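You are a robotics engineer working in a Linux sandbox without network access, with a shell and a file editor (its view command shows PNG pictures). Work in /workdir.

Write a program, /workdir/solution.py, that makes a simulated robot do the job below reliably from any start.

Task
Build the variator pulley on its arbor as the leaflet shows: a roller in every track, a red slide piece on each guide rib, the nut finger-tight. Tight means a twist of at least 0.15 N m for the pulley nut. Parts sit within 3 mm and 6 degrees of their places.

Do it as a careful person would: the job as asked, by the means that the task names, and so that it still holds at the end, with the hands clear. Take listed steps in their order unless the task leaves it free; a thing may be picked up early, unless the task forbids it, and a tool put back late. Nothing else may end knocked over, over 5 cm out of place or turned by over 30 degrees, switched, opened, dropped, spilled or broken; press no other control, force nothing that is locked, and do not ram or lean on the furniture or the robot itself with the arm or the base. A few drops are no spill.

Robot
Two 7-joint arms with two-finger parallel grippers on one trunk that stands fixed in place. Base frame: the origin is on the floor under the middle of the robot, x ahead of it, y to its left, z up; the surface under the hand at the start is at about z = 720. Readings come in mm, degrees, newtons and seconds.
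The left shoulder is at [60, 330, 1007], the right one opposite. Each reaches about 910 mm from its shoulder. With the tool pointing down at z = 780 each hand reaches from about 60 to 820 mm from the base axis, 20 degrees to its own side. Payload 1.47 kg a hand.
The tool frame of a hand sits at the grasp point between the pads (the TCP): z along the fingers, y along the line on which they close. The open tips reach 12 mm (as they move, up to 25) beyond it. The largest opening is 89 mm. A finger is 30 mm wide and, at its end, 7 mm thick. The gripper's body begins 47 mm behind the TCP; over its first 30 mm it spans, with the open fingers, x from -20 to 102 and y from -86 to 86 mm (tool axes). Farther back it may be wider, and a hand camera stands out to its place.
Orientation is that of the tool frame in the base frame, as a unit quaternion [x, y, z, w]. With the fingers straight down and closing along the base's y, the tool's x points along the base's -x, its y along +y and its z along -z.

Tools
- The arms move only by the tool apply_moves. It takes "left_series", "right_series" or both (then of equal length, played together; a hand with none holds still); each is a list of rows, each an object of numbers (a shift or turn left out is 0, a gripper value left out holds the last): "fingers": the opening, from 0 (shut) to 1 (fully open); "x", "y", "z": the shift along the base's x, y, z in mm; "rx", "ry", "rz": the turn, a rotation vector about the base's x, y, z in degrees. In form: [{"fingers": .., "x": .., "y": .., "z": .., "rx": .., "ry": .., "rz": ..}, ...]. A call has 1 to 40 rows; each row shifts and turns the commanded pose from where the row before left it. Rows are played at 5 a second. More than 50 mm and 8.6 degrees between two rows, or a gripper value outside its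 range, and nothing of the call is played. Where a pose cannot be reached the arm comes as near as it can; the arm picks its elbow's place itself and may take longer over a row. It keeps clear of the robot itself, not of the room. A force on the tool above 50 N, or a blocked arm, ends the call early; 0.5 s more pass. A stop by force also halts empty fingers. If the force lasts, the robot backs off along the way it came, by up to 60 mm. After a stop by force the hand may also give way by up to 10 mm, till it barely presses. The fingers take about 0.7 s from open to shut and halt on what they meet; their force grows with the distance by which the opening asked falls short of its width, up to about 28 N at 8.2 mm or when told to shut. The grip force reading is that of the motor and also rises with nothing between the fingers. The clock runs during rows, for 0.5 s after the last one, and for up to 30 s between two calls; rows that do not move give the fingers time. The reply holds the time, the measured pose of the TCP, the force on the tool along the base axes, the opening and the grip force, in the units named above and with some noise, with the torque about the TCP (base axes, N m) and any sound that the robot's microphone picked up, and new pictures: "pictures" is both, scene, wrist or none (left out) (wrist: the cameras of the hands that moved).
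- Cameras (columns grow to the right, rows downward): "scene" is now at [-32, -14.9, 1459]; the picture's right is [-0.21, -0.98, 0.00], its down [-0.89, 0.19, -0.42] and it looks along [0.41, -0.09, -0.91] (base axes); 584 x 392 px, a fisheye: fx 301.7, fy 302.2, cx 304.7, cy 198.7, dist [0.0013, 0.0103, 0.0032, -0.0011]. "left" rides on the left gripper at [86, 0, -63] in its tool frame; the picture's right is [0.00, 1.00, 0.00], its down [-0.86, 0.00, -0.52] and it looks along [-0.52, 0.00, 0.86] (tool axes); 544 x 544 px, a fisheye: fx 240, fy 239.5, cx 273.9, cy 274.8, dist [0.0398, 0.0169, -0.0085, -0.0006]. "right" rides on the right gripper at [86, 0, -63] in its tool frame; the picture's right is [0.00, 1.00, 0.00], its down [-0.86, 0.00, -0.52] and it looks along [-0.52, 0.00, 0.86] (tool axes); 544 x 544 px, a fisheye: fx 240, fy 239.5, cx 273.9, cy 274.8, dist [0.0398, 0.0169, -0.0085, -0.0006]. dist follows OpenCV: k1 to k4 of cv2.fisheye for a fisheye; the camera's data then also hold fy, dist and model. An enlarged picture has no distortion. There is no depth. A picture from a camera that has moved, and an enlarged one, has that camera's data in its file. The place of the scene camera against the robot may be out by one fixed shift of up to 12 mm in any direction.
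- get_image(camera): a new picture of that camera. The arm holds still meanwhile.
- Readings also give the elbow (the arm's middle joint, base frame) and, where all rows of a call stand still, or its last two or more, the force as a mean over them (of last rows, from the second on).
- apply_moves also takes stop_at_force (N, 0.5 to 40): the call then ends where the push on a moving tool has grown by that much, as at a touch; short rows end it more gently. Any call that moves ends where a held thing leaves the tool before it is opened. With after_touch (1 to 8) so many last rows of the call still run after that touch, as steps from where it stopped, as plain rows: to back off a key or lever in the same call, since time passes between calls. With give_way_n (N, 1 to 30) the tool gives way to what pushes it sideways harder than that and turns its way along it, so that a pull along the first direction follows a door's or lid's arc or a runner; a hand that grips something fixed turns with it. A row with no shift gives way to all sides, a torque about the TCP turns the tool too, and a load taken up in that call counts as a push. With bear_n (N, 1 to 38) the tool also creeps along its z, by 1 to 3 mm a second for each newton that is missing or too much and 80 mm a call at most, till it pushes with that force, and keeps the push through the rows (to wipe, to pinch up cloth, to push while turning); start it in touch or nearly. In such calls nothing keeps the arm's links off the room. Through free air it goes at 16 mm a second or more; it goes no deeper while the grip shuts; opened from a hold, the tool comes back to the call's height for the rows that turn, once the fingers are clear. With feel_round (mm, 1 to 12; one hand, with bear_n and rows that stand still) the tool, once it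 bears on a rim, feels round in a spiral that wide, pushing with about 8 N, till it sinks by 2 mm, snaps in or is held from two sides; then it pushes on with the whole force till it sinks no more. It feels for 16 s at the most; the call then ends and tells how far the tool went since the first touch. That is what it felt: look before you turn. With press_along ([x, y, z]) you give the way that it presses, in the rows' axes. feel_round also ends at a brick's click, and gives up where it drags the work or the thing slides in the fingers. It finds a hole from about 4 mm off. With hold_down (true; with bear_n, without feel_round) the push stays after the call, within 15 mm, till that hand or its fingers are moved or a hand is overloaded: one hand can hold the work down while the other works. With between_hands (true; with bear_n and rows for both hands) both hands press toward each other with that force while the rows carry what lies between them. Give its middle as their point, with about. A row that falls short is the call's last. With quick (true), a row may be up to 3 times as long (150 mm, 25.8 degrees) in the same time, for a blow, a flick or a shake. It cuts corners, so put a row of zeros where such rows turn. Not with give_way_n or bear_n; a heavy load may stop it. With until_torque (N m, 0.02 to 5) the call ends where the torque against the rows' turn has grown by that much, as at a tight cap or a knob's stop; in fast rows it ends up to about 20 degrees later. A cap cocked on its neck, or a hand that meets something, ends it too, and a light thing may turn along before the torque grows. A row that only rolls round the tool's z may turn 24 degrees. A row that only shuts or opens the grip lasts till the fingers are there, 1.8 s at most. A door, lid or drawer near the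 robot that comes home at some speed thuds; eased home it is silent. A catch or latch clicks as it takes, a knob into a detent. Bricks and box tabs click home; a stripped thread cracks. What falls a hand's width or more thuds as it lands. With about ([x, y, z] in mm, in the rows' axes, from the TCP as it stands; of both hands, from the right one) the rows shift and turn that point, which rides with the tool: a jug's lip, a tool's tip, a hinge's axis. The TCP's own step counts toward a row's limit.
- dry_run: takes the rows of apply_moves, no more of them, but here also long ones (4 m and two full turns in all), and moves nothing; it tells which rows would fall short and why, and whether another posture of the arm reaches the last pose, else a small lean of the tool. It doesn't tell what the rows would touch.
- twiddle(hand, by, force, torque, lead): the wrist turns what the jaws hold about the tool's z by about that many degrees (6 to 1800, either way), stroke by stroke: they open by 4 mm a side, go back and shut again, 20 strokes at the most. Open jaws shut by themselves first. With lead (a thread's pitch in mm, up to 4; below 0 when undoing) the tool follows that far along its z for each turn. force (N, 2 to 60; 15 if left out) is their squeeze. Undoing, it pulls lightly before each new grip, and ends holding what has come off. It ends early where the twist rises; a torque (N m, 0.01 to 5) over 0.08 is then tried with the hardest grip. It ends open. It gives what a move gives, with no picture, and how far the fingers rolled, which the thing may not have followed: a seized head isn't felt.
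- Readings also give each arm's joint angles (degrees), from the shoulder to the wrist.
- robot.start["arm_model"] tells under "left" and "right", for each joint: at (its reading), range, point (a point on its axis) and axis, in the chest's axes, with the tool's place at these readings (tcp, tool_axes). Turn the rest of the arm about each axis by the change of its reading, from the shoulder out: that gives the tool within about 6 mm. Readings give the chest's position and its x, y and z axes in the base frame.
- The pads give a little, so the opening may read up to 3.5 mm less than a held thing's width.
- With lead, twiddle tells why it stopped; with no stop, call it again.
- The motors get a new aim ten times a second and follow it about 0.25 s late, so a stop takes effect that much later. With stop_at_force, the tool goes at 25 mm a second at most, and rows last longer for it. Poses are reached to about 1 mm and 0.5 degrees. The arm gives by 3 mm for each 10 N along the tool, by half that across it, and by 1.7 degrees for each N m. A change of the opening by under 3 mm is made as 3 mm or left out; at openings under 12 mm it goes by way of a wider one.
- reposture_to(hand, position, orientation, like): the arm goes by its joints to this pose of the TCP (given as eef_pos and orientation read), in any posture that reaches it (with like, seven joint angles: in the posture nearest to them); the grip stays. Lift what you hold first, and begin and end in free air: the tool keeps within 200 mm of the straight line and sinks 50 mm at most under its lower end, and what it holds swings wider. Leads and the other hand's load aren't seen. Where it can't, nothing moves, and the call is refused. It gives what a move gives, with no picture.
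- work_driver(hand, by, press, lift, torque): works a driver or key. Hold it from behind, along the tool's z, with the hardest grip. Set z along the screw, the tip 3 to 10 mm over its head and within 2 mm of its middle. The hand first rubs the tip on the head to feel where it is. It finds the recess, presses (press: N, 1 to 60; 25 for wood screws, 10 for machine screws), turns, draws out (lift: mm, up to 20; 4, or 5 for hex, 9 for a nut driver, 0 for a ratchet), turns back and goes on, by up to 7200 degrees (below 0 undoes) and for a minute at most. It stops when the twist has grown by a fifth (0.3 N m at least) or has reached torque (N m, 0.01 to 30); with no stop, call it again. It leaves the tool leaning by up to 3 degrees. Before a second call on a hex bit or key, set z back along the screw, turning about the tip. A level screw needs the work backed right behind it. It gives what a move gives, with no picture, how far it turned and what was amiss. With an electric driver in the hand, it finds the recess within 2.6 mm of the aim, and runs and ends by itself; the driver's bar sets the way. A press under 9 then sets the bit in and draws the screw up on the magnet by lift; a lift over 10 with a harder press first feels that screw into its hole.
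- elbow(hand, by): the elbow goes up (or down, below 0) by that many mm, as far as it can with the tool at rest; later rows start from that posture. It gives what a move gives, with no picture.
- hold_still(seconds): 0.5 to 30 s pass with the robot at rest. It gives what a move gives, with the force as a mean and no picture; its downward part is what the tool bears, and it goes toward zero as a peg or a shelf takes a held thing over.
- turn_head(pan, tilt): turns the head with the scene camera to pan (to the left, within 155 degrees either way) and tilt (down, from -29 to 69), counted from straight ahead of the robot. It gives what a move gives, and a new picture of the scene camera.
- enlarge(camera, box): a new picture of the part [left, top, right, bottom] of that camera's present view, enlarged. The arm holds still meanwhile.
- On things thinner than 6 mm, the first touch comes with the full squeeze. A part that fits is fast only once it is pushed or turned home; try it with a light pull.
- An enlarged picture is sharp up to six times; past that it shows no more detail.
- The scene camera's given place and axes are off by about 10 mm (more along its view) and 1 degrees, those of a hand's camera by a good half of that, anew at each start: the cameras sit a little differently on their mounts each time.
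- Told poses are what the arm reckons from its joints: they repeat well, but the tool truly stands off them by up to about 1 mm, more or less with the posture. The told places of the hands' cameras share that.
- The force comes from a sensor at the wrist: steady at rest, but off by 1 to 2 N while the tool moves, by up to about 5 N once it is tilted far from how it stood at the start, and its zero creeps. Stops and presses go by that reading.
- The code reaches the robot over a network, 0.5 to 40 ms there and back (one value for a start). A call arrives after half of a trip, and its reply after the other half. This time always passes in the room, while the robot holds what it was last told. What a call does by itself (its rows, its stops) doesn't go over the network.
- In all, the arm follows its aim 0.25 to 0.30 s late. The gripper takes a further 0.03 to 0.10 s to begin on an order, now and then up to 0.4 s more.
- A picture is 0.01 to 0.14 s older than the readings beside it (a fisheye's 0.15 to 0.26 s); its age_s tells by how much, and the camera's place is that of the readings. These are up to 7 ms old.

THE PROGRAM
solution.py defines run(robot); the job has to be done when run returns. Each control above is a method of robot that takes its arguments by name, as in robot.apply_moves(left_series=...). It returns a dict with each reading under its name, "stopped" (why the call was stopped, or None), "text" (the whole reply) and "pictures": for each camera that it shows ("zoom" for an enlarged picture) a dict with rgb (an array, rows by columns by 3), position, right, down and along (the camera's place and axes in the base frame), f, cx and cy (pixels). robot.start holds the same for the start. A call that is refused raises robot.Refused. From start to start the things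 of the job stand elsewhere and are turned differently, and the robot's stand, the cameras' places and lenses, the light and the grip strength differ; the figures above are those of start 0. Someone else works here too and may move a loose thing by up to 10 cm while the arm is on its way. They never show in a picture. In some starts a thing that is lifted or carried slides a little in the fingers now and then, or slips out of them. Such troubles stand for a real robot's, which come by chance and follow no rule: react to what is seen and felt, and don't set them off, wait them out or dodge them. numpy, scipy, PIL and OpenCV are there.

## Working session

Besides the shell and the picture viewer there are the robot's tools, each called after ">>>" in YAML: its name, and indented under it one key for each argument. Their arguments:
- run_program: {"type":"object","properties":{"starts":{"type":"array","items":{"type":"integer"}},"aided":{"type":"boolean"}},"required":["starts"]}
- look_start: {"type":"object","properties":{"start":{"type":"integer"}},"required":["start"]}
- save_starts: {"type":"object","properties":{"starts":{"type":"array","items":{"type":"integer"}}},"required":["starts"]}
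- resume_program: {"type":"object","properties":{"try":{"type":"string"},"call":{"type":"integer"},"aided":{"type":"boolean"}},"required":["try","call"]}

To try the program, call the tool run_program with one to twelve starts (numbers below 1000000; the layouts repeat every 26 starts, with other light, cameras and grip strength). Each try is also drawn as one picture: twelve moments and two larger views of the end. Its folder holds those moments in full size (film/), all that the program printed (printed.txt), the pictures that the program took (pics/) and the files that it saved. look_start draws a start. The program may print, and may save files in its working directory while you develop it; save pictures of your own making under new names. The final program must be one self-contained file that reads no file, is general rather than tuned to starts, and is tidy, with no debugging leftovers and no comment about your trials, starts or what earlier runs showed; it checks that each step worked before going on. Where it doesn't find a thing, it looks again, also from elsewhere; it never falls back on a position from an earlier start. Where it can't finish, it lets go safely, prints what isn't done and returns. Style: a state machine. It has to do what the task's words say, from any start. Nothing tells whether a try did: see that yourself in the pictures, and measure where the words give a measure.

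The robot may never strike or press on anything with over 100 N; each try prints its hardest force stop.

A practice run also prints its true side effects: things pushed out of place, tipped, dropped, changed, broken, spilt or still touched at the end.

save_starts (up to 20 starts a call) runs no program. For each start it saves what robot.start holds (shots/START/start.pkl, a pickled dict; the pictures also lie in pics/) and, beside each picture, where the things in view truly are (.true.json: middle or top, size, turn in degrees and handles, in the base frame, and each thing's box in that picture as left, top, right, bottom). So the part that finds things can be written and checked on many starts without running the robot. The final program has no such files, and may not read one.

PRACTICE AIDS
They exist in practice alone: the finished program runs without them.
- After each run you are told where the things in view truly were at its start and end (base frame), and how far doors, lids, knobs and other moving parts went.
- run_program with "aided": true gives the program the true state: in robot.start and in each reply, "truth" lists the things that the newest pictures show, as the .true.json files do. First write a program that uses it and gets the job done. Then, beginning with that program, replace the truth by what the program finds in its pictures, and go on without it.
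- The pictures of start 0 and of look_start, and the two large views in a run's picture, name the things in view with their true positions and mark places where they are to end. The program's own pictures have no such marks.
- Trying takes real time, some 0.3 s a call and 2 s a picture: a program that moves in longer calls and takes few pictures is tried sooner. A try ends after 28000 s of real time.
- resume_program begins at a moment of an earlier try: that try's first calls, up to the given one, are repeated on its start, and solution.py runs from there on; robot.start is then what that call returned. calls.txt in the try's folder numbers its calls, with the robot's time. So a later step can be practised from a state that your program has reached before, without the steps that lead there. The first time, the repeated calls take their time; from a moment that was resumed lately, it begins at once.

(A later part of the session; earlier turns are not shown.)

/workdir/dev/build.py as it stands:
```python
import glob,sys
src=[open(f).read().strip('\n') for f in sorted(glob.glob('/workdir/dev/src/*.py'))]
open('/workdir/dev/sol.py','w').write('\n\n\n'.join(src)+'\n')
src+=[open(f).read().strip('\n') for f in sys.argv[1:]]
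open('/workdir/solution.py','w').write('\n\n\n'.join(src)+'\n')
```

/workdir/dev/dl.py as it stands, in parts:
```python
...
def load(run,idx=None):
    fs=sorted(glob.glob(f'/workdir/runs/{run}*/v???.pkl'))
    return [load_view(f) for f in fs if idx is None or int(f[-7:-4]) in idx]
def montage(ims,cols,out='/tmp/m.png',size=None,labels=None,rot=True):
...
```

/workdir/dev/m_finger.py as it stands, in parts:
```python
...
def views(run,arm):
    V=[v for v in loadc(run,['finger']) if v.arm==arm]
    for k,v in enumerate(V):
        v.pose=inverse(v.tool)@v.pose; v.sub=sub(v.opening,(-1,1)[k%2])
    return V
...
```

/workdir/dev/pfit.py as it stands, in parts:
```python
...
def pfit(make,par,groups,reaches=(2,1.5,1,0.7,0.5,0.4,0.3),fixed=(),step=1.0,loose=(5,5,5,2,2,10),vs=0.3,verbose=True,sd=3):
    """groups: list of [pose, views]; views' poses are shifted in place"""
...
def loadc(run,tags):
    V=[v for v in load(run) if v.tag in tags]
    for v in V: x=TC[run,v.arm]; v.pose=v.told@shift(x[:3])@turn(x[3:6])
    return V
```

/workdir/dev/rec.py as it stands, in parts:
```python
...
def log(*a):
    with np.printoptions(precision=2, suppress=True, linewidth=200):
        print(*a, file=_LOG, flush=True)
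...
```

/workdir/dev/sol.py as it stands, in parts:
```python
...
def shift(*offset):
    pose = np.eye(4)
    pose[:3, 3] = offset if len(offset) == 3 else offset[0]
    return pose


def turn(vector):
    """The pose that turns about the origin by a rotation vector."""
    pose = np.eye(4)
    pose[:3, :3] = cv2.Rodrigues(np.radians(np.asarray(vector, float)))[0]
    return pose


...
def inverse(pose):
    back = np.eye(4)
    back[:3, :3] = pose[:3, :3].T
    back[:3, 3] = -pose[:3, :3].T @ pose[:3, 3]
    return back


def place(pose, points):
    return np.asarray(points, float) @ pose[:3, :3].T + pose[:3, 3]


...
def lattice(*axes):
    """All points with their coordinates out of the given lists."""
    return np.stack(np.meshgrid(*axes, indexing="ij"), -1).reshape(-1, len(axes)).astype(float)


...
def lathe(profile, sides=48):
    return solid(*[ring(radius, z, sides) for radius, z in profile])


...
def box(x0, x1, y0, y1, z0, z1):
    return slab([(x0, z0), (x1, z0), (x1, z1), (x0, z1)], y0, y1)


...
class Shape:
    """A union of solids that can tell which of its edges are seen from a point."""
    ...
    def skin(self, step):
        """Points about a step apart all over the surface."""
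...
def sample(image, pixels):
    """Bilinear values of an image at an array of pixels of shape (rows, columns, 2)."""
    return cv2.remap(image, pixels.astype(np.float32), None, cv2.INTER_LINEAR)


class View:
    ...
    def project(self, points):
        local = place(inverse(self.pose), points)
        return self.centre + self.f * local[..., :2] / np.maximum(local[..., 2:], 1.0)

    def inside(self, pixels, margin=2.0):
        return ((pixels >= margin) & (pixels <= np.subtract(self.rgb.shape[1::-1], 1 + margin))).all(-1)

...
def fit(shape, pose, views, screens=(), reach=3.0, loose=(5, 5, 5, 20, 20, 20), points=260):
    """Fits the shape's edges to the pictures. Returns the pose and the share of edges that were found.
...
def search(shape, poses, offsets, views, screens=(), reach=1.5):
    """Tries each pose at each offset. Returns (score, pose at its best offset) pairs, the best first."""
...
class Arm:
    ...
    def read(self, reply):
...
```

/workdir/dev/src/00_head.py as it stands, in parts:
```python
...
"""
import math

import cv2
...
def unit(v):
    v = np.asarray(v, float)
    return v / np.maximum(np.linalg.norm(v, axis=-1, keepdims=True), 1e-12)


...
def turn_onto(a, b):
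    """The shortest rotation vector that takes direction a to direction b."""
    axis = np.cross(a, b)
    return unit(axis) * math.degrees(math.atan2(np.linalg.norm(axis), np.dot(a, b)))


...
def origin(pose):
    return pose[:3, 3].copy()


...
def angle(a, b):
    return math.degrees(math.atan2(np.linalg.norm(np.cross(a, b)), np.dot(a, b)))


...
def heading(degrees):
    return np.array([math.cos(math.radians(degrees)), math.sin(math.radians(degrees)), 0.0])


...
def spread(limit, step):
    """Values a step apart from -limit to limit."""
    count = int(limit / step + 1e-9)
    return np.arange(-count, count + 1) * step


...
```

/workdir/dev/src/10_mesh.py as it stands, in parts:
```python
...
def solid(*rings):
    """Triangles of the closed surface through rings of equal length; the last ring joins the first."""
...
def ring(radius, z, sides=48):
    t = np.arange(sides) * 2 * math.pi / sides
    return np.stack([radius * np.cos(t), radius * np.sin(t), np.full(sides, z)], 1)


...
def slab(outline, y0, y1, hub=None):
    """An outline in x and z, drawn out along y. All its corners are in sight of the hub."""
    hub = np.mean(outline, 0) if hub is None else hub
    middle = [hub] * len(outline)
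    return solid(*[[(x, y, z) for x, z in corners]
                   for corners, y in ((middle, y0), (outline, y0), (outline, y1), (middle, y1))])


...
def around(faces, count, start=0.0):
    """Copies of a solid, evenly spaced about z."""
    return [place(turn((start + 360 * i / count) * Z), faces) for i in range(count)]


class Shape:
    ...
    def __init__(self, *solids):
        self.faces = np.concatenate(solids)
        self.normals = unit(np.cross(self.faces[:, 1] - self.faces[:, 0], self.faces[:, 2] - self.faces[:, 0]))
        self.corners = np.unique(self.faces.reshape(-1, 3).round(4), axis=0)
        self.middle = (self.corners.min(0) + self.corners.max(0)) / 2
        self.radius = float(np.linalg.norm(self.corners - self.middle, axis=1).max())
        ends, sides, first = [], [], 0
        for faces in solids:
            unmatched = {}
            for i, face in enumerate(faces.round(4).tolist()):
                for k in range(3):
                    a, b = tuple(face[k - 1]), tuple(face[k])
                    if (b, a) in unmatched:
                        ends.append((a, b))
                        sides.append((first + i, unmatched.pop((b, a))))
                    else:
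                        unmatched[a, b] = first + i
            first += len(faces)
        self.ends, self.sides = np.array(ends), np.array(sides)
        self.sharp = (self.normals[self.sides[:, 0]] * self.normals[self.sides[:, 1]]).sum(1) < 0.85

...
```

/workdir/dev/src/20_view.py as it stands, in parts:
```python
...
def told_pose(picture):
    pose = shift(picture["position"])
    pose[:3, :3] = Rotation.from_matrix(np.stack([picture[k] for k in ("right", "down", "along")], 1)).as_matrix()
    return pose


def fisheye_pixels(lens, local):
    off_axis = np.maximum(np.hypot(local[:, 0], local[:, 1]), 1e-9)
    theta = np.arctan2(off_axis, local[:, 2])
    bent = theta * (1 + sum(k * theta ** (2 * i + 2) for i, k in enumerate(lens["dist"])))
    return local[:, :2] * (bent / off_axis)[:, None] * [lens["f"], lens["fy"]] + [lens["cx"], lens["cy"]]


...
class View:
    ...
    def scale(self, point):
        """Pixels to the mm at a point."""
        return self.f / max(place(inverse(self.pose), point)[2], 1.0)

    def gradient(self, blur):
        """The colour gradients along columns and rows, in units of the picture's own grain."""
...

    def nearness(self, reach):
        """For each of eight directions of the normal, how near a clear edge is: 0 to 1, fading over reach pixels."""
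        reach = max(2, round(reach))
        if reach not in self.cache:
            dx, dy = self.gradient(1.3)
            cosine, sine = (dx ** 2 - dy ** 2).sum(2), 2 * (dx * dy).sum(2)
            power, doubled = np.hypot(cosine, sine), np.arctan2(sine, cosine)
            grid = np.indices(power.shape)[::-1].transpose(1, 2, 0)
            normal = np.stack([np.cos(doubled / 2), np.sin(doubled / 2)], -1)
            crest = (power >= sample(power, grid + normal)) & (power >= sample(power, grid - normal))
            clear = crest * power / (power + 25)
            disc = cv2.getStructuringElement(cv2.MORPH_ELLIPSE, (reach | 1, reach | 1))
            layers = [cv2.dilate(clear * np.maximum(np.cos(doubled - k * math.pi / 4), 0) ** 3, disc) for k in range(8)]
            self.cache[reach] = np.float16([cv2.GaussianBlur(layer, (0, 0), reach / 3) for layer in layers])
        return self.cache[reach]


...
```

View /tmp/m.png

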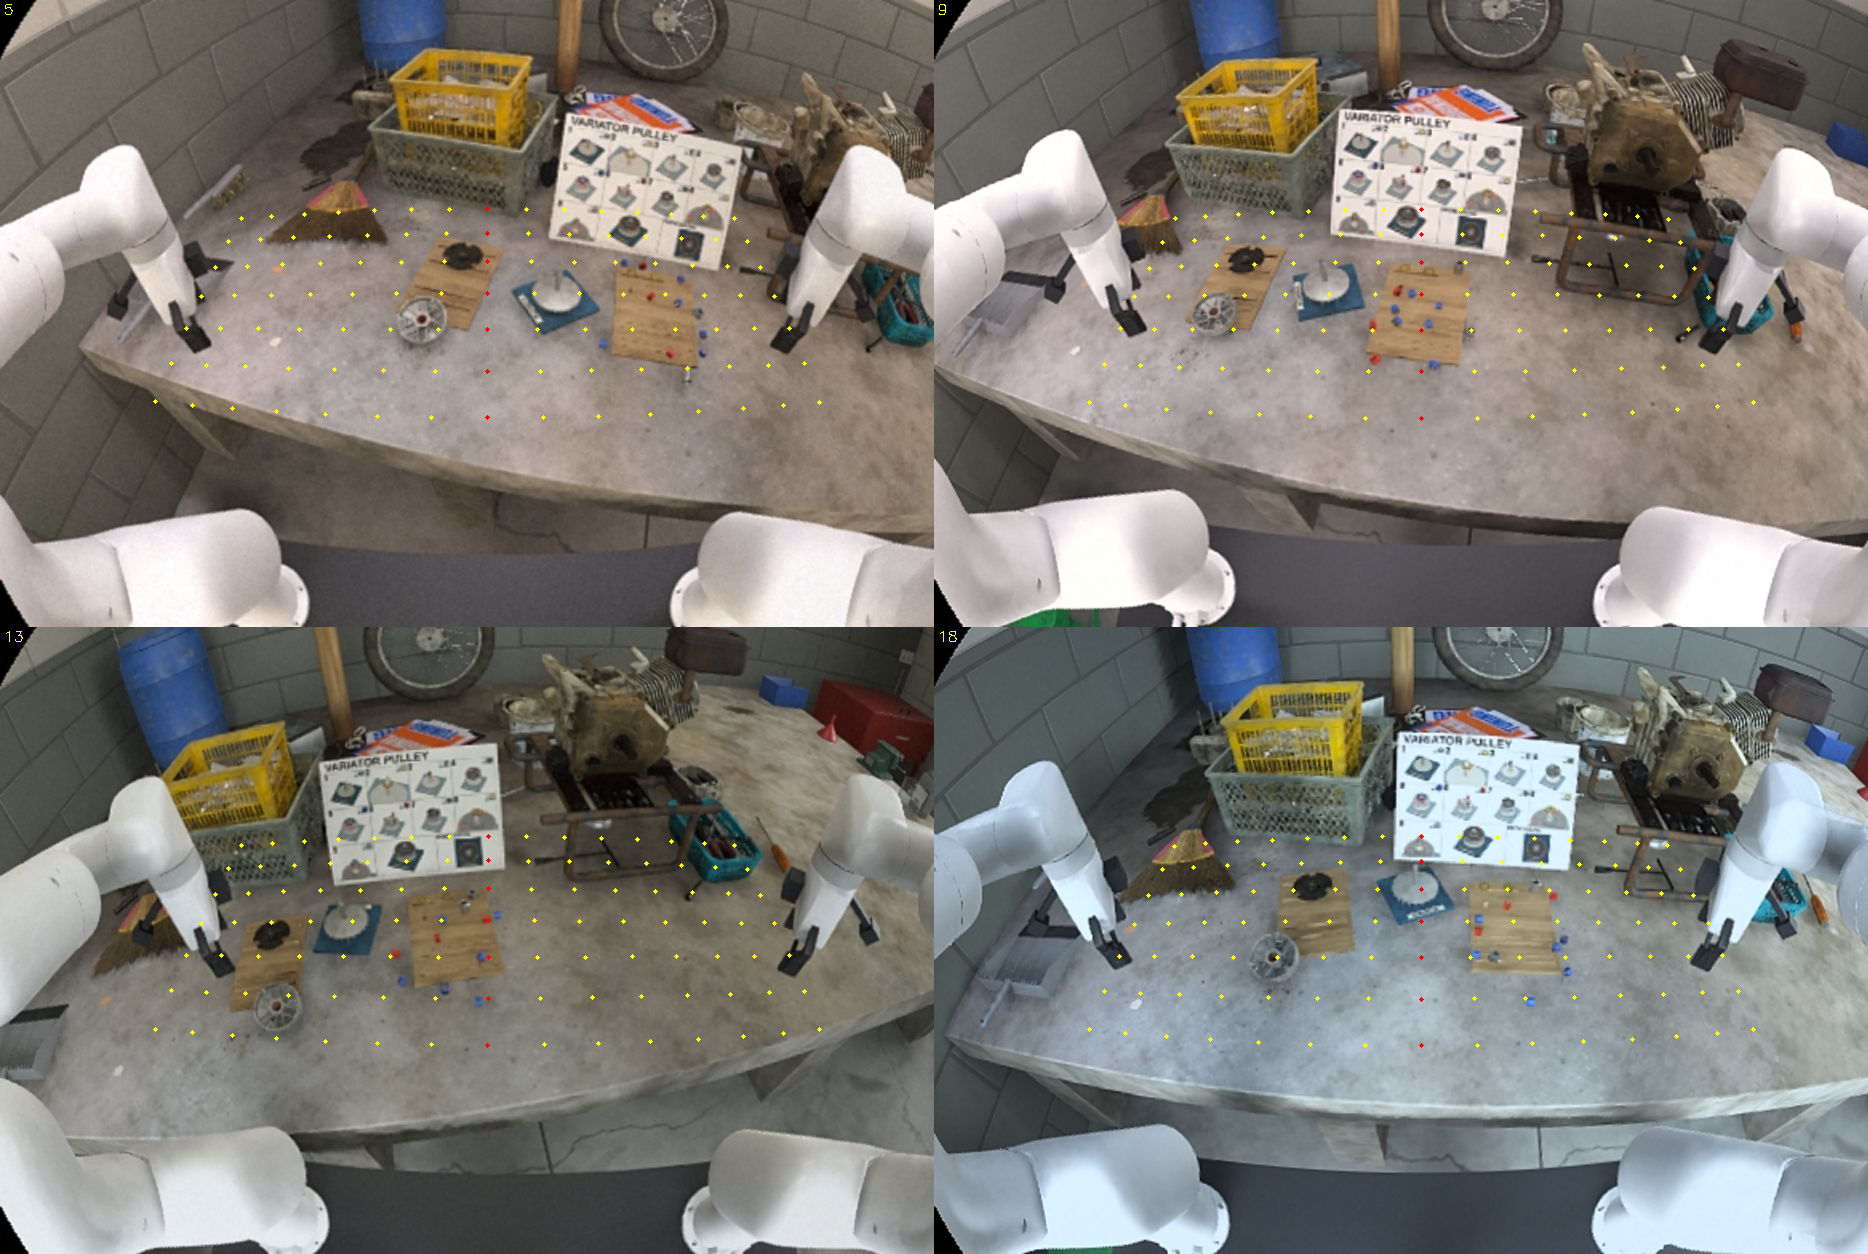

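```bash
cd /workdir
cd dev && cat > m_board.py <<'E'
from m_big import *
def rboard(a,b,h,x0,x1,y0,y1,zr,px,py,pr,pz,r1,r2,r3,r4,rw,ry0,ry1,rz):
    return Shape(box(-a,a,-b,b,0,h),box(x0,x1,y0,y1,h-1,zr),place(shift(px,py,0),lathe([(0,h-1),(pr,h-1),(pr,pz),(0,pz)],16)),*[box(r-rw,r+rw,ry0,ry1,h-1,rz) for r in (r1,r2,r3,r4)])
def ortho(V,P,z,k=2.5,a=135,b=100):
    xs=np.arange(a,-a,-1/k);ys=np.arange(b,-b,-1/k)
    G=place(P,lattice(xs,ys,[z])).reshape(len(xs),len(ys),3);M=np.zeros(G.shape,np.uint8);best=np.full(G.shape[:2],1e9)
    for v in V:
        u=v.project(G);d=np.abs(u-272).max(-1);m=v.inside(u)&(d<best);M[m]=sample(v.rgb,u)[m];best[m]=d[m]
    for x,y in lattice(range(-130,131,10),range(-90,91,10)): cv2.circle(M,(int((b-y)*k),int((a-x)*k)),2 if x%50==0 and y%50==0 else 0,(0,0,255),-1)
    return M
if __name__=='__main__':
    V=loadc('014_start37',['board'])
    P=shift(700.5-96*math.cos(math.radians(-1)),-14.5-28+1.5,720)@turn(-1*Z)
    V3=[v for v in load('015_start3') if v.tag=='tile']
    montage([ortho(V[:1],P,9),ortho(V[:1],P,16),ortho(V3,shift(664,307,720)@turn(-13*Z),16)],3,rot=False)
E
python3 m_board.py
```

```text
(no output)
```

View /tmp/m.png

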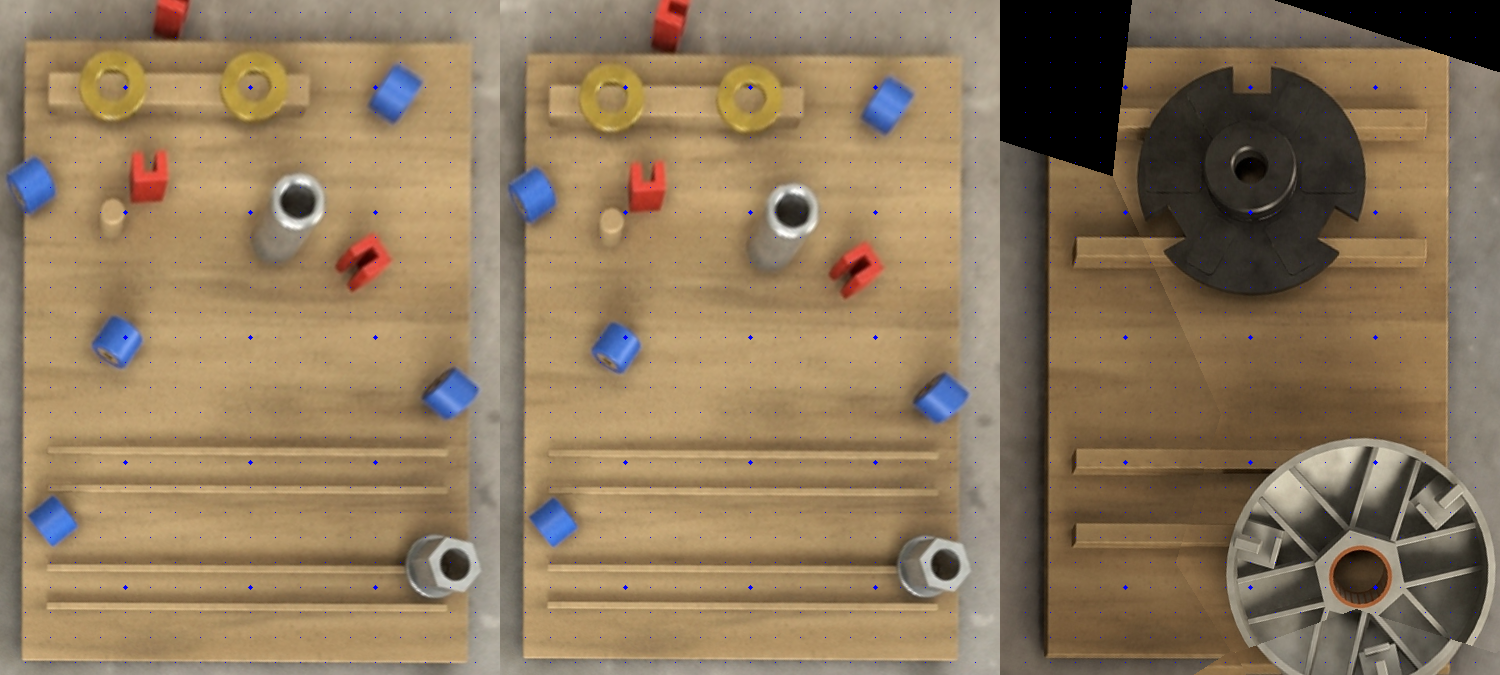

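```bash
cd /workdir/dev && python3 - <<'E'
from m_board import *
P=shift(598.5,-41,720)@turn(-1*Z)
G=[[P.copy(),loadc(r,['board'])] for r in ('014_start11','014_start37')]
pfit(rboard,dict(a=125,b=90,h=8,x0=96,x1=107,y0=-22,y1=80,zr=16,px=50,py=55,pr=4.5,pz=20,r1=-40,r2=-55,r3=-86,r4=-101,rw=1.2,ry0=-80,ry1=80,rz=10),G,reaches=(2,1.5,1,.8,.6,.5),fixed=('h','rw'),step=1.5)
def pboard(a,b,h,r1,r2,r3,r4,rw,ry,rz): return Shape(box(-a,a,-b,b,0,h),*[box(r-rw,r+rw,-ry,ry,h-1,rz) for r in (r1,r2,r3,r4)])
V3=[v for v in load('015_start3') if v.tag in('tile','ramp plate','sliding pulley') and v.arm=='left' and v.P[1]>200 and v.P[0]>500]
pfit(pboard,dict(a=125,b=80,h=8,r1=88,r2=36,r3=-48,r4=-78,rw=4,ry=70,rz=16),[[shift(664,307,720)@turn(-13*Z),V3]],reaches=(2,1.5,1,.8,.6,.5),fixed=('h',),step=1.5)
E
```

```text
a=125.01(0.14) b=89.86(0.08) x0=90.48(0.36) x1=106.31(0.37) y0=-21.65(0.32) y1=80.16(0.30) zr=15.80(0.39) px=49.70(0.34) py=54.95(0.22) pr=4.68(0.17) pz=19.83(0.52) r1=-41.60(0.15) r2=-56.56(0.14) r3=-87.70(0.14) r4=-102.64(0.14) ry0=-81.70(0.43) ry1=81.80(0.41) rz=15.03(0.45) score 0.52 vshift [0.23 0.73 0.22]
   [599.17 -40.8  718.43] tilt 0.86 yaw -1.0
   [599.66 -39.94 718.81] tilt 0.20 yaw -1.3
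a=124.59(0.18) b=79.50(0.12) r1=90.24(0.20) r2=38.18(0.16) r3=-46.82(0.19) r4=-77.14(0.20) rw=4.10(0.03) ry=69.80(0.13) rz=15.27(0.24) score 0.39 vshift [0.29 0.2  0.19]
   [662.56 306.8  719.49] tilt 0.19 yaw -13.2
```

```bash
cd /workdir/dev && git init -q . 2>/dev/null; mv src/15_parts.py src/25_hand.py && cat > src/15_parts.py <<'E'
# ---------------------------------------------------------------- the things of the job

TABLE = 720.0
SHAFT_TOP, CONE_TOP = 98.0, 42.0


def hexagon(across_flats, z, each=1):
    """A hexagon with a corner on x and so many points to a side."""
    corners = ring(across_flats / math.sqrt(3), z, 6)
    return np.concatenate([np.linspace(corners[i], corners[(i + 1) % 6], each, endpoint=False) for i in range(6)])


def arbor_shape():
    """The label of the base lies towards -y."""
    return Shape(box(-64.8, 64.8, -69.8, 69.8, 0, 11.2), lathe([(0, 28.9), (50.15, 28.9), (50.15, 31.9), (10, 42), (0, 42)]),
                 lathe([(0, 42), (5.9, 42), (5.9, 94), (5, 95), (5, SHAFT_TOP), (0, SHAFT_TOP)], 16))


def pulley_shape():
    """A guide rib lies towards x; the tracks lie at 30, 90, ... degrees."""
    wall = [(14, 3), (48, 11), (48, 17.3), (14, 17.3)]
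    return Shape(lathe([(11.3, 0), (14, 0), (50.1, 8.9), (50.1, 27), (47.4, 27), (47.4, 13.6), (15, 4.5), (11.3, 4.5)], 36),
                 solid(hexagon(31.15, 4, 4), hexagon(31.15, 24, 4), ring(11.84, 24, 24), ring(11.84, 4, 24)),
                 lathe([(10.27, 0), (11.8, 0), (11.8, 23.95), (10.27, 23.95)], 24),
                 *around(slab(wall, 7.11, 9.29), 6, 30), *around(slab(wall, -9.29, -7.11), 6, 30),
                 *around(box(39.2, 48.4, -1.92, 1.92, 17.6, 29.4), 3), *around(box(32.16, 48, -7.47, 7.47, 9, 17.6), 3),
                 *around(box(32.2, 34.4, -4.96, 4.96, 17, 21.8), 3))


def plate_shape():
    """A notch lies towards x."""
    lobe = [(34.03, 7.71, 0), *[45.5 * heading(a) for a in np.linspace(9.76, 110.24, 13)],
            place(turn(120 * Z), (34.03, -7.71, 0))]
    rim, core = (np.concatenate(around(points, 3)) for points in (lobe, [16 * heading(60)] * len(lobe)))
    return Shape(solid(core, rim, rim + 2.42 * Z, core + 2.42 * Z),
                 lathe([(6.47, 0), (18.04, 0), (18.04, 10.2), (17.24, 11), (7.17, 11), (6.47, 10.3)], 32))


def slide_shape():
    """The slot opens towards x."""
    half = np.array([(-1.93, 2.48, 0), (5.37, 2.48, 0), (5.37, 6.44, 0), (-5.37, 6.44, 0)])
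    rim = np.r_[half, half[::-1] * [1, -1, 1]]
    core = np.array([(-3.6, 4.4, 0)] * 4 + [(-3.6, -4.4, 0)] * 4)
    return Shape(solid(core - 7.84 * Z, rim - 7.84 * Z, rim + 7.84 * Z, core + 7.84 * Z))


def nut_shape():
    return Shape(lathe([(6.8, 0), (12.6, 0), (12.6, 1.34), (9, 2.5), (6.8, 2.5)], 32),
                 solid(ring(6.33, 0, 24), hexagon(19.16, 0.5, 4), hexagon(19.16, 12.82, 4), ring(6.33, 12.82, 24)))


def mirrored(upper_half, sides=32):
    return lathe([*upper_half, *[(radius, -z) for radius, z in upper_half[::-1]]], sides)


def spins(count, span=360.0):
    return [turn(span * i / count * Z) for i in range(count)]


def leans(*angles):
    """No lean, and leans by these angles to all sides."""
    return [np.eye(4)] + [turn(a * heading(side)) for a in angles for side in np.arange(0, 360, 360 / round(a / 2.7))]


def products(*lists):
    return [reduce(np.matmul, poses) for poses in itertools.product(*lists)]


@dataclass(eq=False)
class Kind:
    """A kind of thing: how it looks, and how it may lie."""

    name: str
    shape: Shape
    colour: str
    folds: int
    reversible: bool
    rests: list
    twists: list = ()

    @property
    def big(self):
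        return self.shape.radius > 30

    @property
    def symmetries(self):
        return products(spins(self.folds), [np.eye(4), turn(180 * X)][:1 + self.reversible])


ON_ITS_SIDE = products(spins(12, 180), [turn(a * Y) for a in (72, 90, 108)])
ARBOR = Kind("arbor", arbor_shape(), "teal", 2, False, spins(1), spins(60, 180))
PULLEY = Kind("sliding pulley", pulley_shape(), "orange", 3, False, leans(11, 22), spins(40, 120))
PLATE = Kind("ramp plate", plate_shape(), "black", 3, False, leans(12), spins(40, 120))
WASHER = Kind("washer", Shape(mirrored([(13.02, 0.85), (6.4, 0.85)])), "brass", 36, True, leans(17, 34))
SLEEVE = Kind("steel sleeve", Shape(mirrored([(10.08, 14.1), (9.14, 15.04), (7.29, 15.04), (6.34, 14.1)])), "steel",
              36, True, leans(16) + ON_ITS_SIDE)
ROLLER = Kind("roller", Shape(mirrored([(7.97, 5.96), (7.4, 6.53), (4.88, 6.53)]), mirrored([(5.4, 6.3), (1.46, 6.3)], 16)),
              "blue", 36, True, leans(18) + ON_ITS_SIDE)
SLIDE = Kind("slide piece", slide_shape(), "red", 1, True,
             products(spins(24), [np.eye(4), turn(90 * X), turn(90 * Y), turn(-90 * Y)]),
             products(spins(4), [np.eye(4), turn(90 * X), turn(90 * Y), turn(-90 * Y)]))
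NUT = Kind("nut", nut_shape(), "steel", 6, False,
           products([*leans(17, 34), turn(180 * X), *products(spins(12), [turn(103 * Y)])], spins(2, 60)), spins(10, 60))
ROLLER_BOARD = Kind("roller board", Shape(
    box(-125, 125, -90, 90, 0, 8), box(94, 106, -22, 80, 8, 16), place(shift(50, 55, 14), mirrored([(4.7, 6), (0, 6)], 16)),
    *[box(x - 1.3, x + 1.3, -80, 80, 8, 10.5) for x in (-40, -55, -87, -102)]), "wood", 1, False, spins(1))
PULLEY_BOARD = Kind("pulley board", Shape(
    box(-125, 125, -80, 80, 0, 8), *[box(x - 4, x + 4, -70, 70, 8, 16) for x in (90, 38, -47, -77)]), "wood", 1, False, spins(1))
E
python3 - <<'E'
s=open('src/00_head.py').read()
s=s.replace("import math\n","import itertools\nimport math\nfrom dataclasses import dataclass\nfrom functools import reduce\n")
open('src/00_head.py','w').write(s)
s=open('src/10_mesh.py').read()
s=s.replace("self.middle = (self.corners.min(0) + self.corners.max(0)) / 2","self.middle = Z * (self.corners.min(0) + self.corners.max(0)) / 2")
open('src/10_mesh.py','w').write(s)
s=open('dl.py').read().replace("{run}*/v???","{run}/v???"); open('dl.py','w').write(s)
E
cat > src/27_find.py <<'E'
# ---------------------------------------------------------------- finding things

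def locate(kind, point, views, screens=()):
    """The pose of a thing whose middle is within some mm of a point, and the quality of that fit."""
    shape = kind.shape
    reach = 2.5 if kind.big else 1.5
    ray = turn(turn_onto(Z, origin(views[0].pose) - point))
    wide = place(ray, lattice(spread(3 * reach, reach), spread(3 * reach, reach), spread(8 * reach, 2 * reach)))
    guesses = [shift(point) @ rest @ shift(-shape.middle) for rest in kind.rests]
    fits = [fit(shape, pose, views, screens, 1.3 * reach) for _, pose in search(shape, guesses, wide, views, screens, reach)[:3]]
    if kind.twists:
        best = max(fits, key=lambda pair: pair[1])[0]
        twisted = search(shape, [best @ twist for twist in kind.twists], lattice(*[spread(1, 1)] * 3), views, screens, reach * 0.7)
        fits += [fit(shape, pose, views, screens, reach) for _, pose in twisted[:2 if kind.big else 4]]
    return max(fits, key=lambda pair: pair[1])
E
python3 build.py; cat > t_loc.py <<'E'
from dl import *
K={'pulley nut':NUT,'steel sleeve':SLEEVE,'roller weight':ROLLER,'slide piece':SLIDE,'pulley washer':WASHER,'sliding pulley':PULLEY,'ramp plate':PLATE,'pulley arbor':ARBOR}
def groups(s):
    G={}
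    for v in load(f'015_start{s}'):
        if v.tag in K: G.setdefault((v.tag,tuple(v.P)),[]).append(v)
    return G
if __name__=='__main__':
  rng=np.random.default_rng(0);out=[];ims=[];lab=[]
  for s in (0,3,5,7,9,13,18,20):
    for (n,P),V in groups(s).items():
        k=K[n];t0=time.time();ray=unit(origin(V[0].pose)-P)
        p,sc=locate(k,np.array(P)+rng.uniform(-3,3,3)+ray*rng.uniform(-7,7),V);e=place(p,k.shape.middle)-P
        out.append((s,n,P,p,sc,e,angle(p[:3,2],Z),V[0].t['tilt'],time.time()-t0,len(V)))
        for v in V: v.cache={};v.gradients={}
  pickle.dump(out,open('/tmp/loc.pkl','wb'))
  for n in K:
    R=[o for o in out if o[1]==n]
    print(n,len(R),'score',np.percentile([o[4] for o in R],[0,10,50,100]),'err',np.percentile([np.linalg.norm(o[5]) for o in R],[50,90,100]),'t %.1f'%np.mean([o[8] for o in R]))
    for o in R:
        if np.linalg.norm(o[5])>2.5 or (n!='roller weight' and abs(min(o[6],180-o[6])-min(o[7],180-o[7]))>3): print('   ',o[0],np.array(o[2]),'%.2f'%o[4],o[5],round(o[6]),o[7],o[9])
E
time python3 t_loc.py
```

```text
pulley nut 8 score [0.45 0.52 0.67 0.78] err [0.79 1.1  1.13] t 0.9
steel sleeve 8 score [0.53 0.55 0.59 0.67] err [0.54 1.3  1.52] t 0.5
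roller weight 48 score [0.55 0.6  0.66 0.79] err [0.7  1.21 1.88] t 0.5
slide piece 22 score [0.27 0.53 0.66 0.75] err [0.86 1.52 5.  ] t 0.9
    7 [ 524. -281.  738.] 0.27 [ 1.68 -0.45  2.49] 80 17 2
    20 [ 559. -205.  738.] 0.31 [ 0.87  0.22 -4.92] 91 20 2
pulley washer 16 score [0.49 0.58 0.65 0.74] err [0.71 1.28 1.85] t 0.3
sliding pulley 8 score [0.56 0.6  0.69 0.77] err [0.78 1.11 1.15] t 1.1
ramp plate 8 score [0.44 0.53 0.59 0.66] err [1.   1.41 1.58] t 0.5
pulley arbor 8 score [0.54 0.54 0.59 0.64] err [0.75 1.35 1.49] t 0.4
real	1m17.637s
user	1m27.127s
sys	0m0.344s
```

```bash
cd /workdir/dev && python3 - <<'E'
from t_loc import *
out=pickle.load(open('/tmp/loc.pkl','rb'))
def chroma(v):
    l=np.log(cv2.GaussianBlur(v.rgb,(0,0),1.5).astype(np.float32)+12); return np.stack([l[...,0]-l[...,1],l[...,2]-l[...,1],l[...,1]],-1)
S={}
SP={'pulley washer':ring(10,1),'sliding pulley':ring(11,24),'ramp plate':ring(28,2.4),'pulley arbor':np.array([(x,y,11) for x in(-58,58) for y in range(-50,60,10)]),'roller weight':ring(8,0,24),'slide piece':SLIDE.shape.skin(3)*.8,'steel sleeve':np.r_[ring(9,5),ring(9,-5)],'pulley nut':ring(8.5,10)}
im=np.full((800,900,3),255,np.uint8)
COL={'pulley washer':(200,180,0),'sliding pulley':(255,120,0),'ramp plate':(0,0,0),'pulley arbor':(0,140,140),'roller weight':(0,0,255),'slide piece':(255,0,0),'steel sleeve':(0,200,0),'pulley nut':(0,200,0),'wood':(140,80,30),'concrete':(200,0,200)}
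for s in (0,3,5,7,9,13,18,20):
    G=groups(s)
    for o in out:
        if o[0]!=s: continue
        for v in G[o[1],o[2]]:
            c=chroma(v);u=v.project(place(o[3],SP[o[1]]));u=u[v.inside(u)]
            S.setdefault(o[1],[]).append(np.median(sample(c,u[None])[0],0))
            f=c[::8,::8].reshape(-1,3);w=(f[:,1]<-.25)&(f[:,0]>.1)&(f[:,0]<.5);g=(abs(f[:,1])<.2)&(abs(f[:,0])<.2)&(f[:,2]>4.4)
            if w.mean()>.3: S.setdefault('wood',[]).append(np.median(f[w],0))
            if g.mean()>.3 and not K[o[1]].big: S.setdefault('concrete',[]).append(np.median(f[g],0))
for t in np.arange(-1,1.6,.25):
    cv2.line(im,(int(330+330*t),0),(int(330+330*t),800),(220,220,220));cv2.line(im,(0,int(350-330*t)),(900,int(350-330*t)),(220,220,220))
    cv2.putText(im,'%g'%t,(int(330+330*t),12),0,.4,(0,0,0));cv2.putText(im,'%g'%t,(0,int(350-330*t)),0,.4,(0,0,0))
for n,a in S.items():
    a=np.array(a);print(n,len(a),a.min(0),np.median(a,0),a.max(0))
    for x,y,_ in a: cv2.circle(im,(int(330+330*x),int(350-330*y)),2,COL[n],-1)
cv2.imwrite('/tmp/m.png',im[...,::-1])
E
```

```text
sliding pulley 16 [ 0.01 -0.42  4.7 ] [ 0.36 -0.32  4.86] [ 0.44 -0.09  5.44]
ramp plate 16 [-0.03 -0.15  3.95] [ 0.05 -0.08  4.32] [0.09 0.02 4.87]
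wood 154 [ 0.13 -0.37  4.71] [ 0.18 -0.32  5.03] [ 0.24 -0.26  5.28]
pulley arbor 16 [-0.36  0.06  4.26] [-0.29  0.13  4.71] [-0.22  0.19  4.87]
pulley washer 32 [ 0.02 -0.8   4.79] [ 0.18 -0.76  5.06] [ 0.24 -0.35  5.52]
concrete 121 [-0.02 -0.15  4.75] [ 0.06 -0.09  5.07] [0.13 0.01 5.31]
steel sleeve 16 [ 0.01 -0.2   4.69] [ 0.08 -0.11  4.94] [ 0.16 -0.04  5.18]
roller weight 96 [-0.5   0.27  4.54] [-0.32  0.49  4.74] [-0.13  0.58  4.99]
slide piece 44 [ 0.81 -0.32  3.76] [ 1.   -0.21  4.25] [ 1.12 -0.06  4.74]
pulley nut 16 [-0.06 -0.09  4.73] [ 0.02 -0.05  5.14] [0.08 0.06 5.58]
```

View /tmp/m.png

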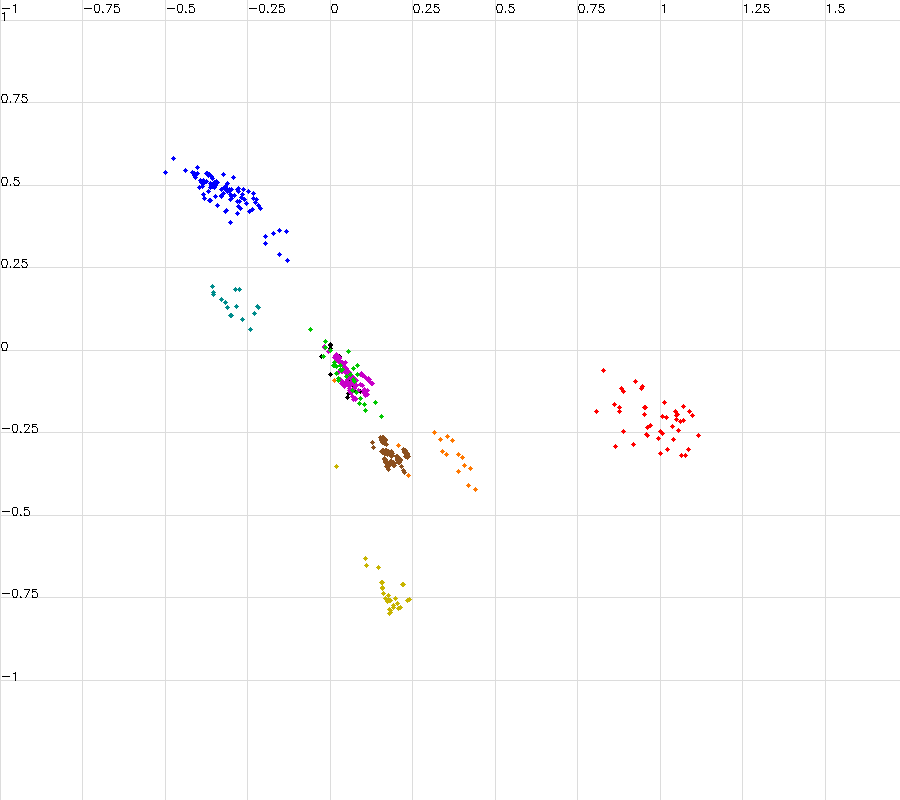

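```bash
cd /workdir/dev && cat > src/27_find.py <<'E'
# ---------------------------------------------------------------- finding things

def tints(rgb):
    """Redness, blueness and brightness on a log scale."""
    level = np.log(cv2.GaussianBlur(rgb, (0, 0), 1.0).astype(np.float32) + 12)
    return np.stack([level[..., 0] - level[..., 1], level[..., 2] - level[..., 1], level[..., 1]], -1)


def grey_of(views):
    """The redness and blueness that a camera gives the concrete of the bench."""
    values = np.concatenate([tints(view.rgb)[::4, ::4].reshape(-1, 3) for view in views])
    values = values[(values[:, 2] > np.median(values[:, 2])) & (values[:, 2] < 5.45), :2]
    grey = np.array([0.05, -0.07])
    for radius in (0.2, 0.12, 0.08, 0.08):
        near = np.linalg.norm(values - grey, axis=1) < radius
        grey = np.median(values[near], 0) if near.any() else grey
    return grey


def colour_masks(view):
    if "masks" not in view.cache:
        red, blue, bright = np.moveaxis(tints(view.rgb) - [*view.grey, 0], -1, 0)
        neutral = (np.abs(red) < 0.15) & (np.abs(blue) < 0.16)
        view.cache["masks"] = {
            "blue": (blue > 0.36) & (blue + 0.8 * red > 0.12),
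            "teal": (red < -0.18) & (blue > 0.05) & (blue + 0.8 * red < 0.08),
            "red": (red > 0.5) & (red + blue > 0.3),
            "orange": (red > 0.24) & (blue < -0.12) & (np.abs(red + blue - 0.08) < 0.18),
            "brass": (blue < -0.42) & (blue + 2.4 * red < -0.12),
            "wood": (blue - red < -0.19) & (red > 0.04) & (red < 0.3) & (blue > -0.45),
            "black": neutral & (bright < np.percentile(bright, 70) - 0.42),
            "steel": neutral}
    return view.cache["masks"]


def plan_view(view, image, centre, radius, z, pitch=1.0):
    """An image of the view redrawn as seen from above on the level z, and the place of each new pixel."""
    side = spread(radius, pitch)
    points = (lattice(side, side, [z]) + [*centre[:2], 0]).reshape(len(side), len(side), 3)
    return sample(image.astype(np.float32), view.project(points)), points


def peaks(image, points, apart, least):
    """The places and values of an image's highest points, the highest first."""
    image, found = image.copy(), []
    while len(found) < 12:
        row, column = np.unravel_index(image.argmax(), image.shape)
        if image[row, column] < least:
            break
        found.append((points[row, column], float(image[row, column])))
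        cv2.circle(image, (int(column), int(row)), apart, -1.0, -1)
    return found


def disc_mean(image, radius):
    disc = cv2.getStructuringElement(cv2.MORPH_ELLIPSE, (2 * radius + 1,) * 2).astype(np.float32)
    return cv2.GaussianBlur(cv2.filter2D(image, -1, disc / disc.sum()), (0, 0), radius / 5)


def knots(view, scale):
    """How much sharp edges of all directions gather at each pixel, away from what is coloured."""
    masks = colour_masks(view)
    coloured = np.uint8(masks["blue"] | masks["red"] | masks["brass"] | masks["teal"])
    plain = 1 - cv2.dilate(coloured, np.ones((round(5 * scale) + 2,) * 2))
    clear, doubled = view.crests()
    even, *lopsided = (cv2.GaussianBlur(clear ** 2 * plain * w, (0, 0), 7 * scale) for w in (1, np.cos(doubled), np.sin(doubled)))
    return (even - np.hypot(*lopsided)) * scale * np.minimum(2 * cv2.GaussianBlur(np.float32(masks["steel"]), (0, 0), 5 * scale), 1)


def spots(kind, view, centre, radius):
    """Where about, near a point, the view shows something like the kind: (point, likeness) pairs."""
    height, size, least = kind.blob
    image = knots(view, view.scale(centre)) if kind.colour == "steel" else colour_masks(view)[kind.colour]
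    plan, points = plan_view(view, image, centre, radius + size, max(centre[2], TABLE + height))
    found = peaks(plan if kind.colour == "steel" else disc_mean(plan, size), points, round(1.3 * kind.shape.radius), least)
    return [(point, value / least) for point, value in found if np.linalg.norm((point - centre)[:2]) < radius]


def locate(kind, point, views, screens=()):
    """The pose of a thing whose middle is within some mm of a point, and the quality of that fit."""
    shape = kind.shape
    reach = 2.5 if kind.big else 1.5
    ray = turn(turn_onto(Z, origin(views[0].pose) - point))
    wide = place(ray, lattice(spread(4 * reach, reach), spread(4 * reach, reach), spread(8 * reach, 2 * reach)))

    def best_fit(poses, offsets, count):
        found = search(shape, poses, offsets, views, screens, reach)[:count]
        return max((fit(shape, pose, views, screens, 1.2 * reach) for _, pose in found), key=lambda pair: pair[1])

    fits = [best_fit([shift(point) @ rest @ shift(-shape.middle) for rest in kind.rests], wide, 3)]
    if kind.twists:
        fits.append(best_fit([fits[0][0] @ twist for twist in kind.twists], lattice(*[spread(1, 1)] * 3), 4))
    return max(fits, key=lambda pair: pair[1])
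E
python3 - <<'E'
s=open('src/20_view.py').read()
a=s.index("    def nearness(");b=s.index("            disc = cv2")
s=s[:a]+'''    def crests(self):
        """How clear an edge runs through each pixel (0 to 1), and twice the angle of its normal."""
        if "crests" not in self.cache:
            dx, dy = self.gradient(1.3)
            cosine, sine = (dx ** 2 - dy ** 2).sum(2), 2 * (dx * dy).sum(2)
            power, doubled = np.hypot(cosine, sine), np.arctan2(sine, cosine)
            grid = np.indices(power.shape)[::-1].transpose(1, 2, 0)
            normal = np.stack([np.cos(doubled / 2), np.sin(doubled / 2)], -1)
            crest = (power >= sample(power, grid + normal)) & (power >= sample(power, grid - normal))
            self.cache["crests"] = crest * power / (power + 25), doubled
        return self.cache["crests"]

    def nearness(self, reach):
        """For each of eight directions of the normal, how near a clear edge is: 0 to 1, fading over reach pixels."""
        reach = max(2, round(reach))
        if reach not in self.cache:
            clear, doubled = self.crests()
'''+s[b:]
open('src/20_view.py','w').write(s)
s=open('src/15_parts.py').read()
s=s.replace("    colour: str\n","    colour: str\n    blob: tuple\n")
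s=s.replace('"teal", 2','"teal", (11, 88, 0.16), 2').replace('"orange", 3','"orange", (30, 15, 0.05), 3').replace('"black", 3','"black", (19, 45, 0.55), 3').replace('"brass", 36','"brass", (12, 13, 0.35), 36')
s=s.replace('"steel",\n              36','"steel",\n              (12, 10, 0.025), 36').replace('"blue", 36','"blue", (12, 9, 0.3), 36').replace('"red", 1','"red", (12, 9, 0.25), 1').replace('"steel", 6','"steel", (12, 10, 0.025), 6').replace('"wood", 1','"wood", (8, 100, 0.5), 1')
s=s.replace("products(spins(24), [np.eye(4), turn(90 * X), turn(90 * Y), turn(-90 * Y)])","products(spins(24), [*leans(17), turn(90 * X), turn(90 * Y), turn(-90 * Y)])")
open('src/15_parts.py','w').write(s)
E
python3 build.py; cat > t_spot.py <<'E'
from t_loc import *
R={n:[[],[],[]] for n in K}
for s in (0,3,5,7,9,13,18,20):
    V=load(f'015_start{s}');T=pickle.load(open(f'../runs/015_start{s}/truth.pkl','rb'))
    for v in V:
        for t in getattr(v,'truth',[]):
            if t not in T: T.append(t)
    g={a:grey_of([v for v in V if v.tag=='finger' and v.arm==a]) for a in ('left','right')}
    for v in V:
        if v.tag!='tile': continue
        v.grey=g[v.arm]
        for n,k in K.items():
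            F=spots(k,v,np.array(v.P,float),115);names=('pulley nut','steel sleeve') if k.colour=='steel' else (n,)
            C=np.unique([t['centre'] for t in T if t['name'] in names],axis=0)
            big=np.array([t['centre'] for t in T if t['name'] in ('sliding pulley','ramp plate','pulley arbor')])
            for p,w in F:
                if np.linalg.norm((C-p)[:,:2],axis=1).min()>(35 if k.big else 12) and (k.colour!='steel' or np.linalg.norm((big-p)[:,:2],axis=1).min()>75): R[n][2].append(round(w,1))
            for c in np.unique([t['centre'] for t in T if t['name']==n],axis=0):
                if np.linalg.norm((c-v.P)[:2])<105:
                    d,w=min([(np.linalg.norm((c-p)[:2]),w) for p,w in F]+[(99,0)]);R[n][0].append(d);R[n][1].append(w)
        v.cache={};v.gradients={}
for n,(d,w,f) in R.items(): print(n,len(d),'dist',np.sort(d)[-4:],'like',np.sort(w)[:4],'false',sorted(f)[::-1][:12],len(f))
E
time python3 t_spot.py; python3 - <<'E'
from dl import *
# leaflet corners in the roller board's frame from the head pictures
px={5:[(566,113),(741,143),(722,270),(549,239)],9:[(1339-934,110),(1522-934,125),(1510-934,256),(1331-934,235)],13:[(318,761-627),(497,744-627),(505,868-627),(335,885-627)],18:[(1396-934,732-627),(1579-934,743-627),(1571-934,871-627),(1393-934,861-627)]}
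W={5:(748,-369,-12),9:(741,-9,-7),13:(767,130,11),18:(771,-215,-2)}
B={s:shift(x,y,720)@turn(a*Z)@shift(-100,0,0) for s,(x,y,a) in W.items()}
pic={s:pickle.load(open(f'../runs/015_start{s}/scene.pkl','rb')) for s in W}
def res(x):
    x0,x1,y0,y1,z1=x;C=np.array([(x1,y1,z1),(x1,y0,z1),(x0,y0,2),(x0,y1,2)])
    return np.concatenate([(fisheye_pixels(pic[s],place(inverse(told_pose(pic[s]))@B[s],C))*1.6-px[s]).ravel() for s in W])
r=least_squares(res,[170,250,-100,250,200]);print(r.x,np.abs(r.fun).mean())
V=[v for v in load('015_start7') if v.tag in('pulley washer','tile') or (v.tag=='roller weight' and v.P[0]>750)]
P=shift(731,-309,720)@turn(-13*Z)@shift(-100,0,0)
for v in V:
    u=v.project(place(P,lattice(range(150,200,2),[-40],[2])))
    if v.inside(u).all(): print(sample(v.rgb,u[None])[0,:,1])
E
```

```text
pulley nut 4 dist [4.   5.66 6.08 7.21] like [6.55 7.36 7.94 9.47] false [9.5, 9.4, 9.0, 8.4, 6.1, 6.0, 5.2, 5.1, 5.1, 4.8, 4.7, 4.6] 144
steel sleeve 5 dist [12.04 12.73 13.6  15.03] like [5.06 5.13 5.9  9.  ] false [9.5, 9.4, 9.0, 8.4, 5.2, 5.1, 5.1, 4.7, 4.6, 4.5, 4.5, 4.5] 135
roller weight 33 dist [3.16 4.47 5.1  6.08] like [1.19 1.51 1.54 1.59] false [] 0
slide piece 8 dist [1.41 2.   3.   5.39] like [2.63 2.67 2.72 2.95] false [] 0
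pulley washer 0 dist [] like [] false [] 0
sliding pulley 6 dist [2.24 2.24 3.16 3.16] like [3.19 3.48 3.48 4.44] false [2.5, 2.1, 2.1, 1.9, 1.7, 1.7, 1.7, 1.6, 1.6, 1.6, 1.2, 1.1] 14
ramp plate 1 dist [1.41] like [1.38] false [1.2] 1
pulley arbor 2 dist [10.2  18.36] like [1.53 1.72] false [] 0
[ 200.83  406.05 -188.79  251.84  241.21] 5.509518430731785
[108 111 117 117 130 127 129 130 139 135 142 146 135 128 124 120 114  97  68 134 220 217 218 217 127]
real	0m7.263s
user	0m7.451s
sys	0m0.140s
```

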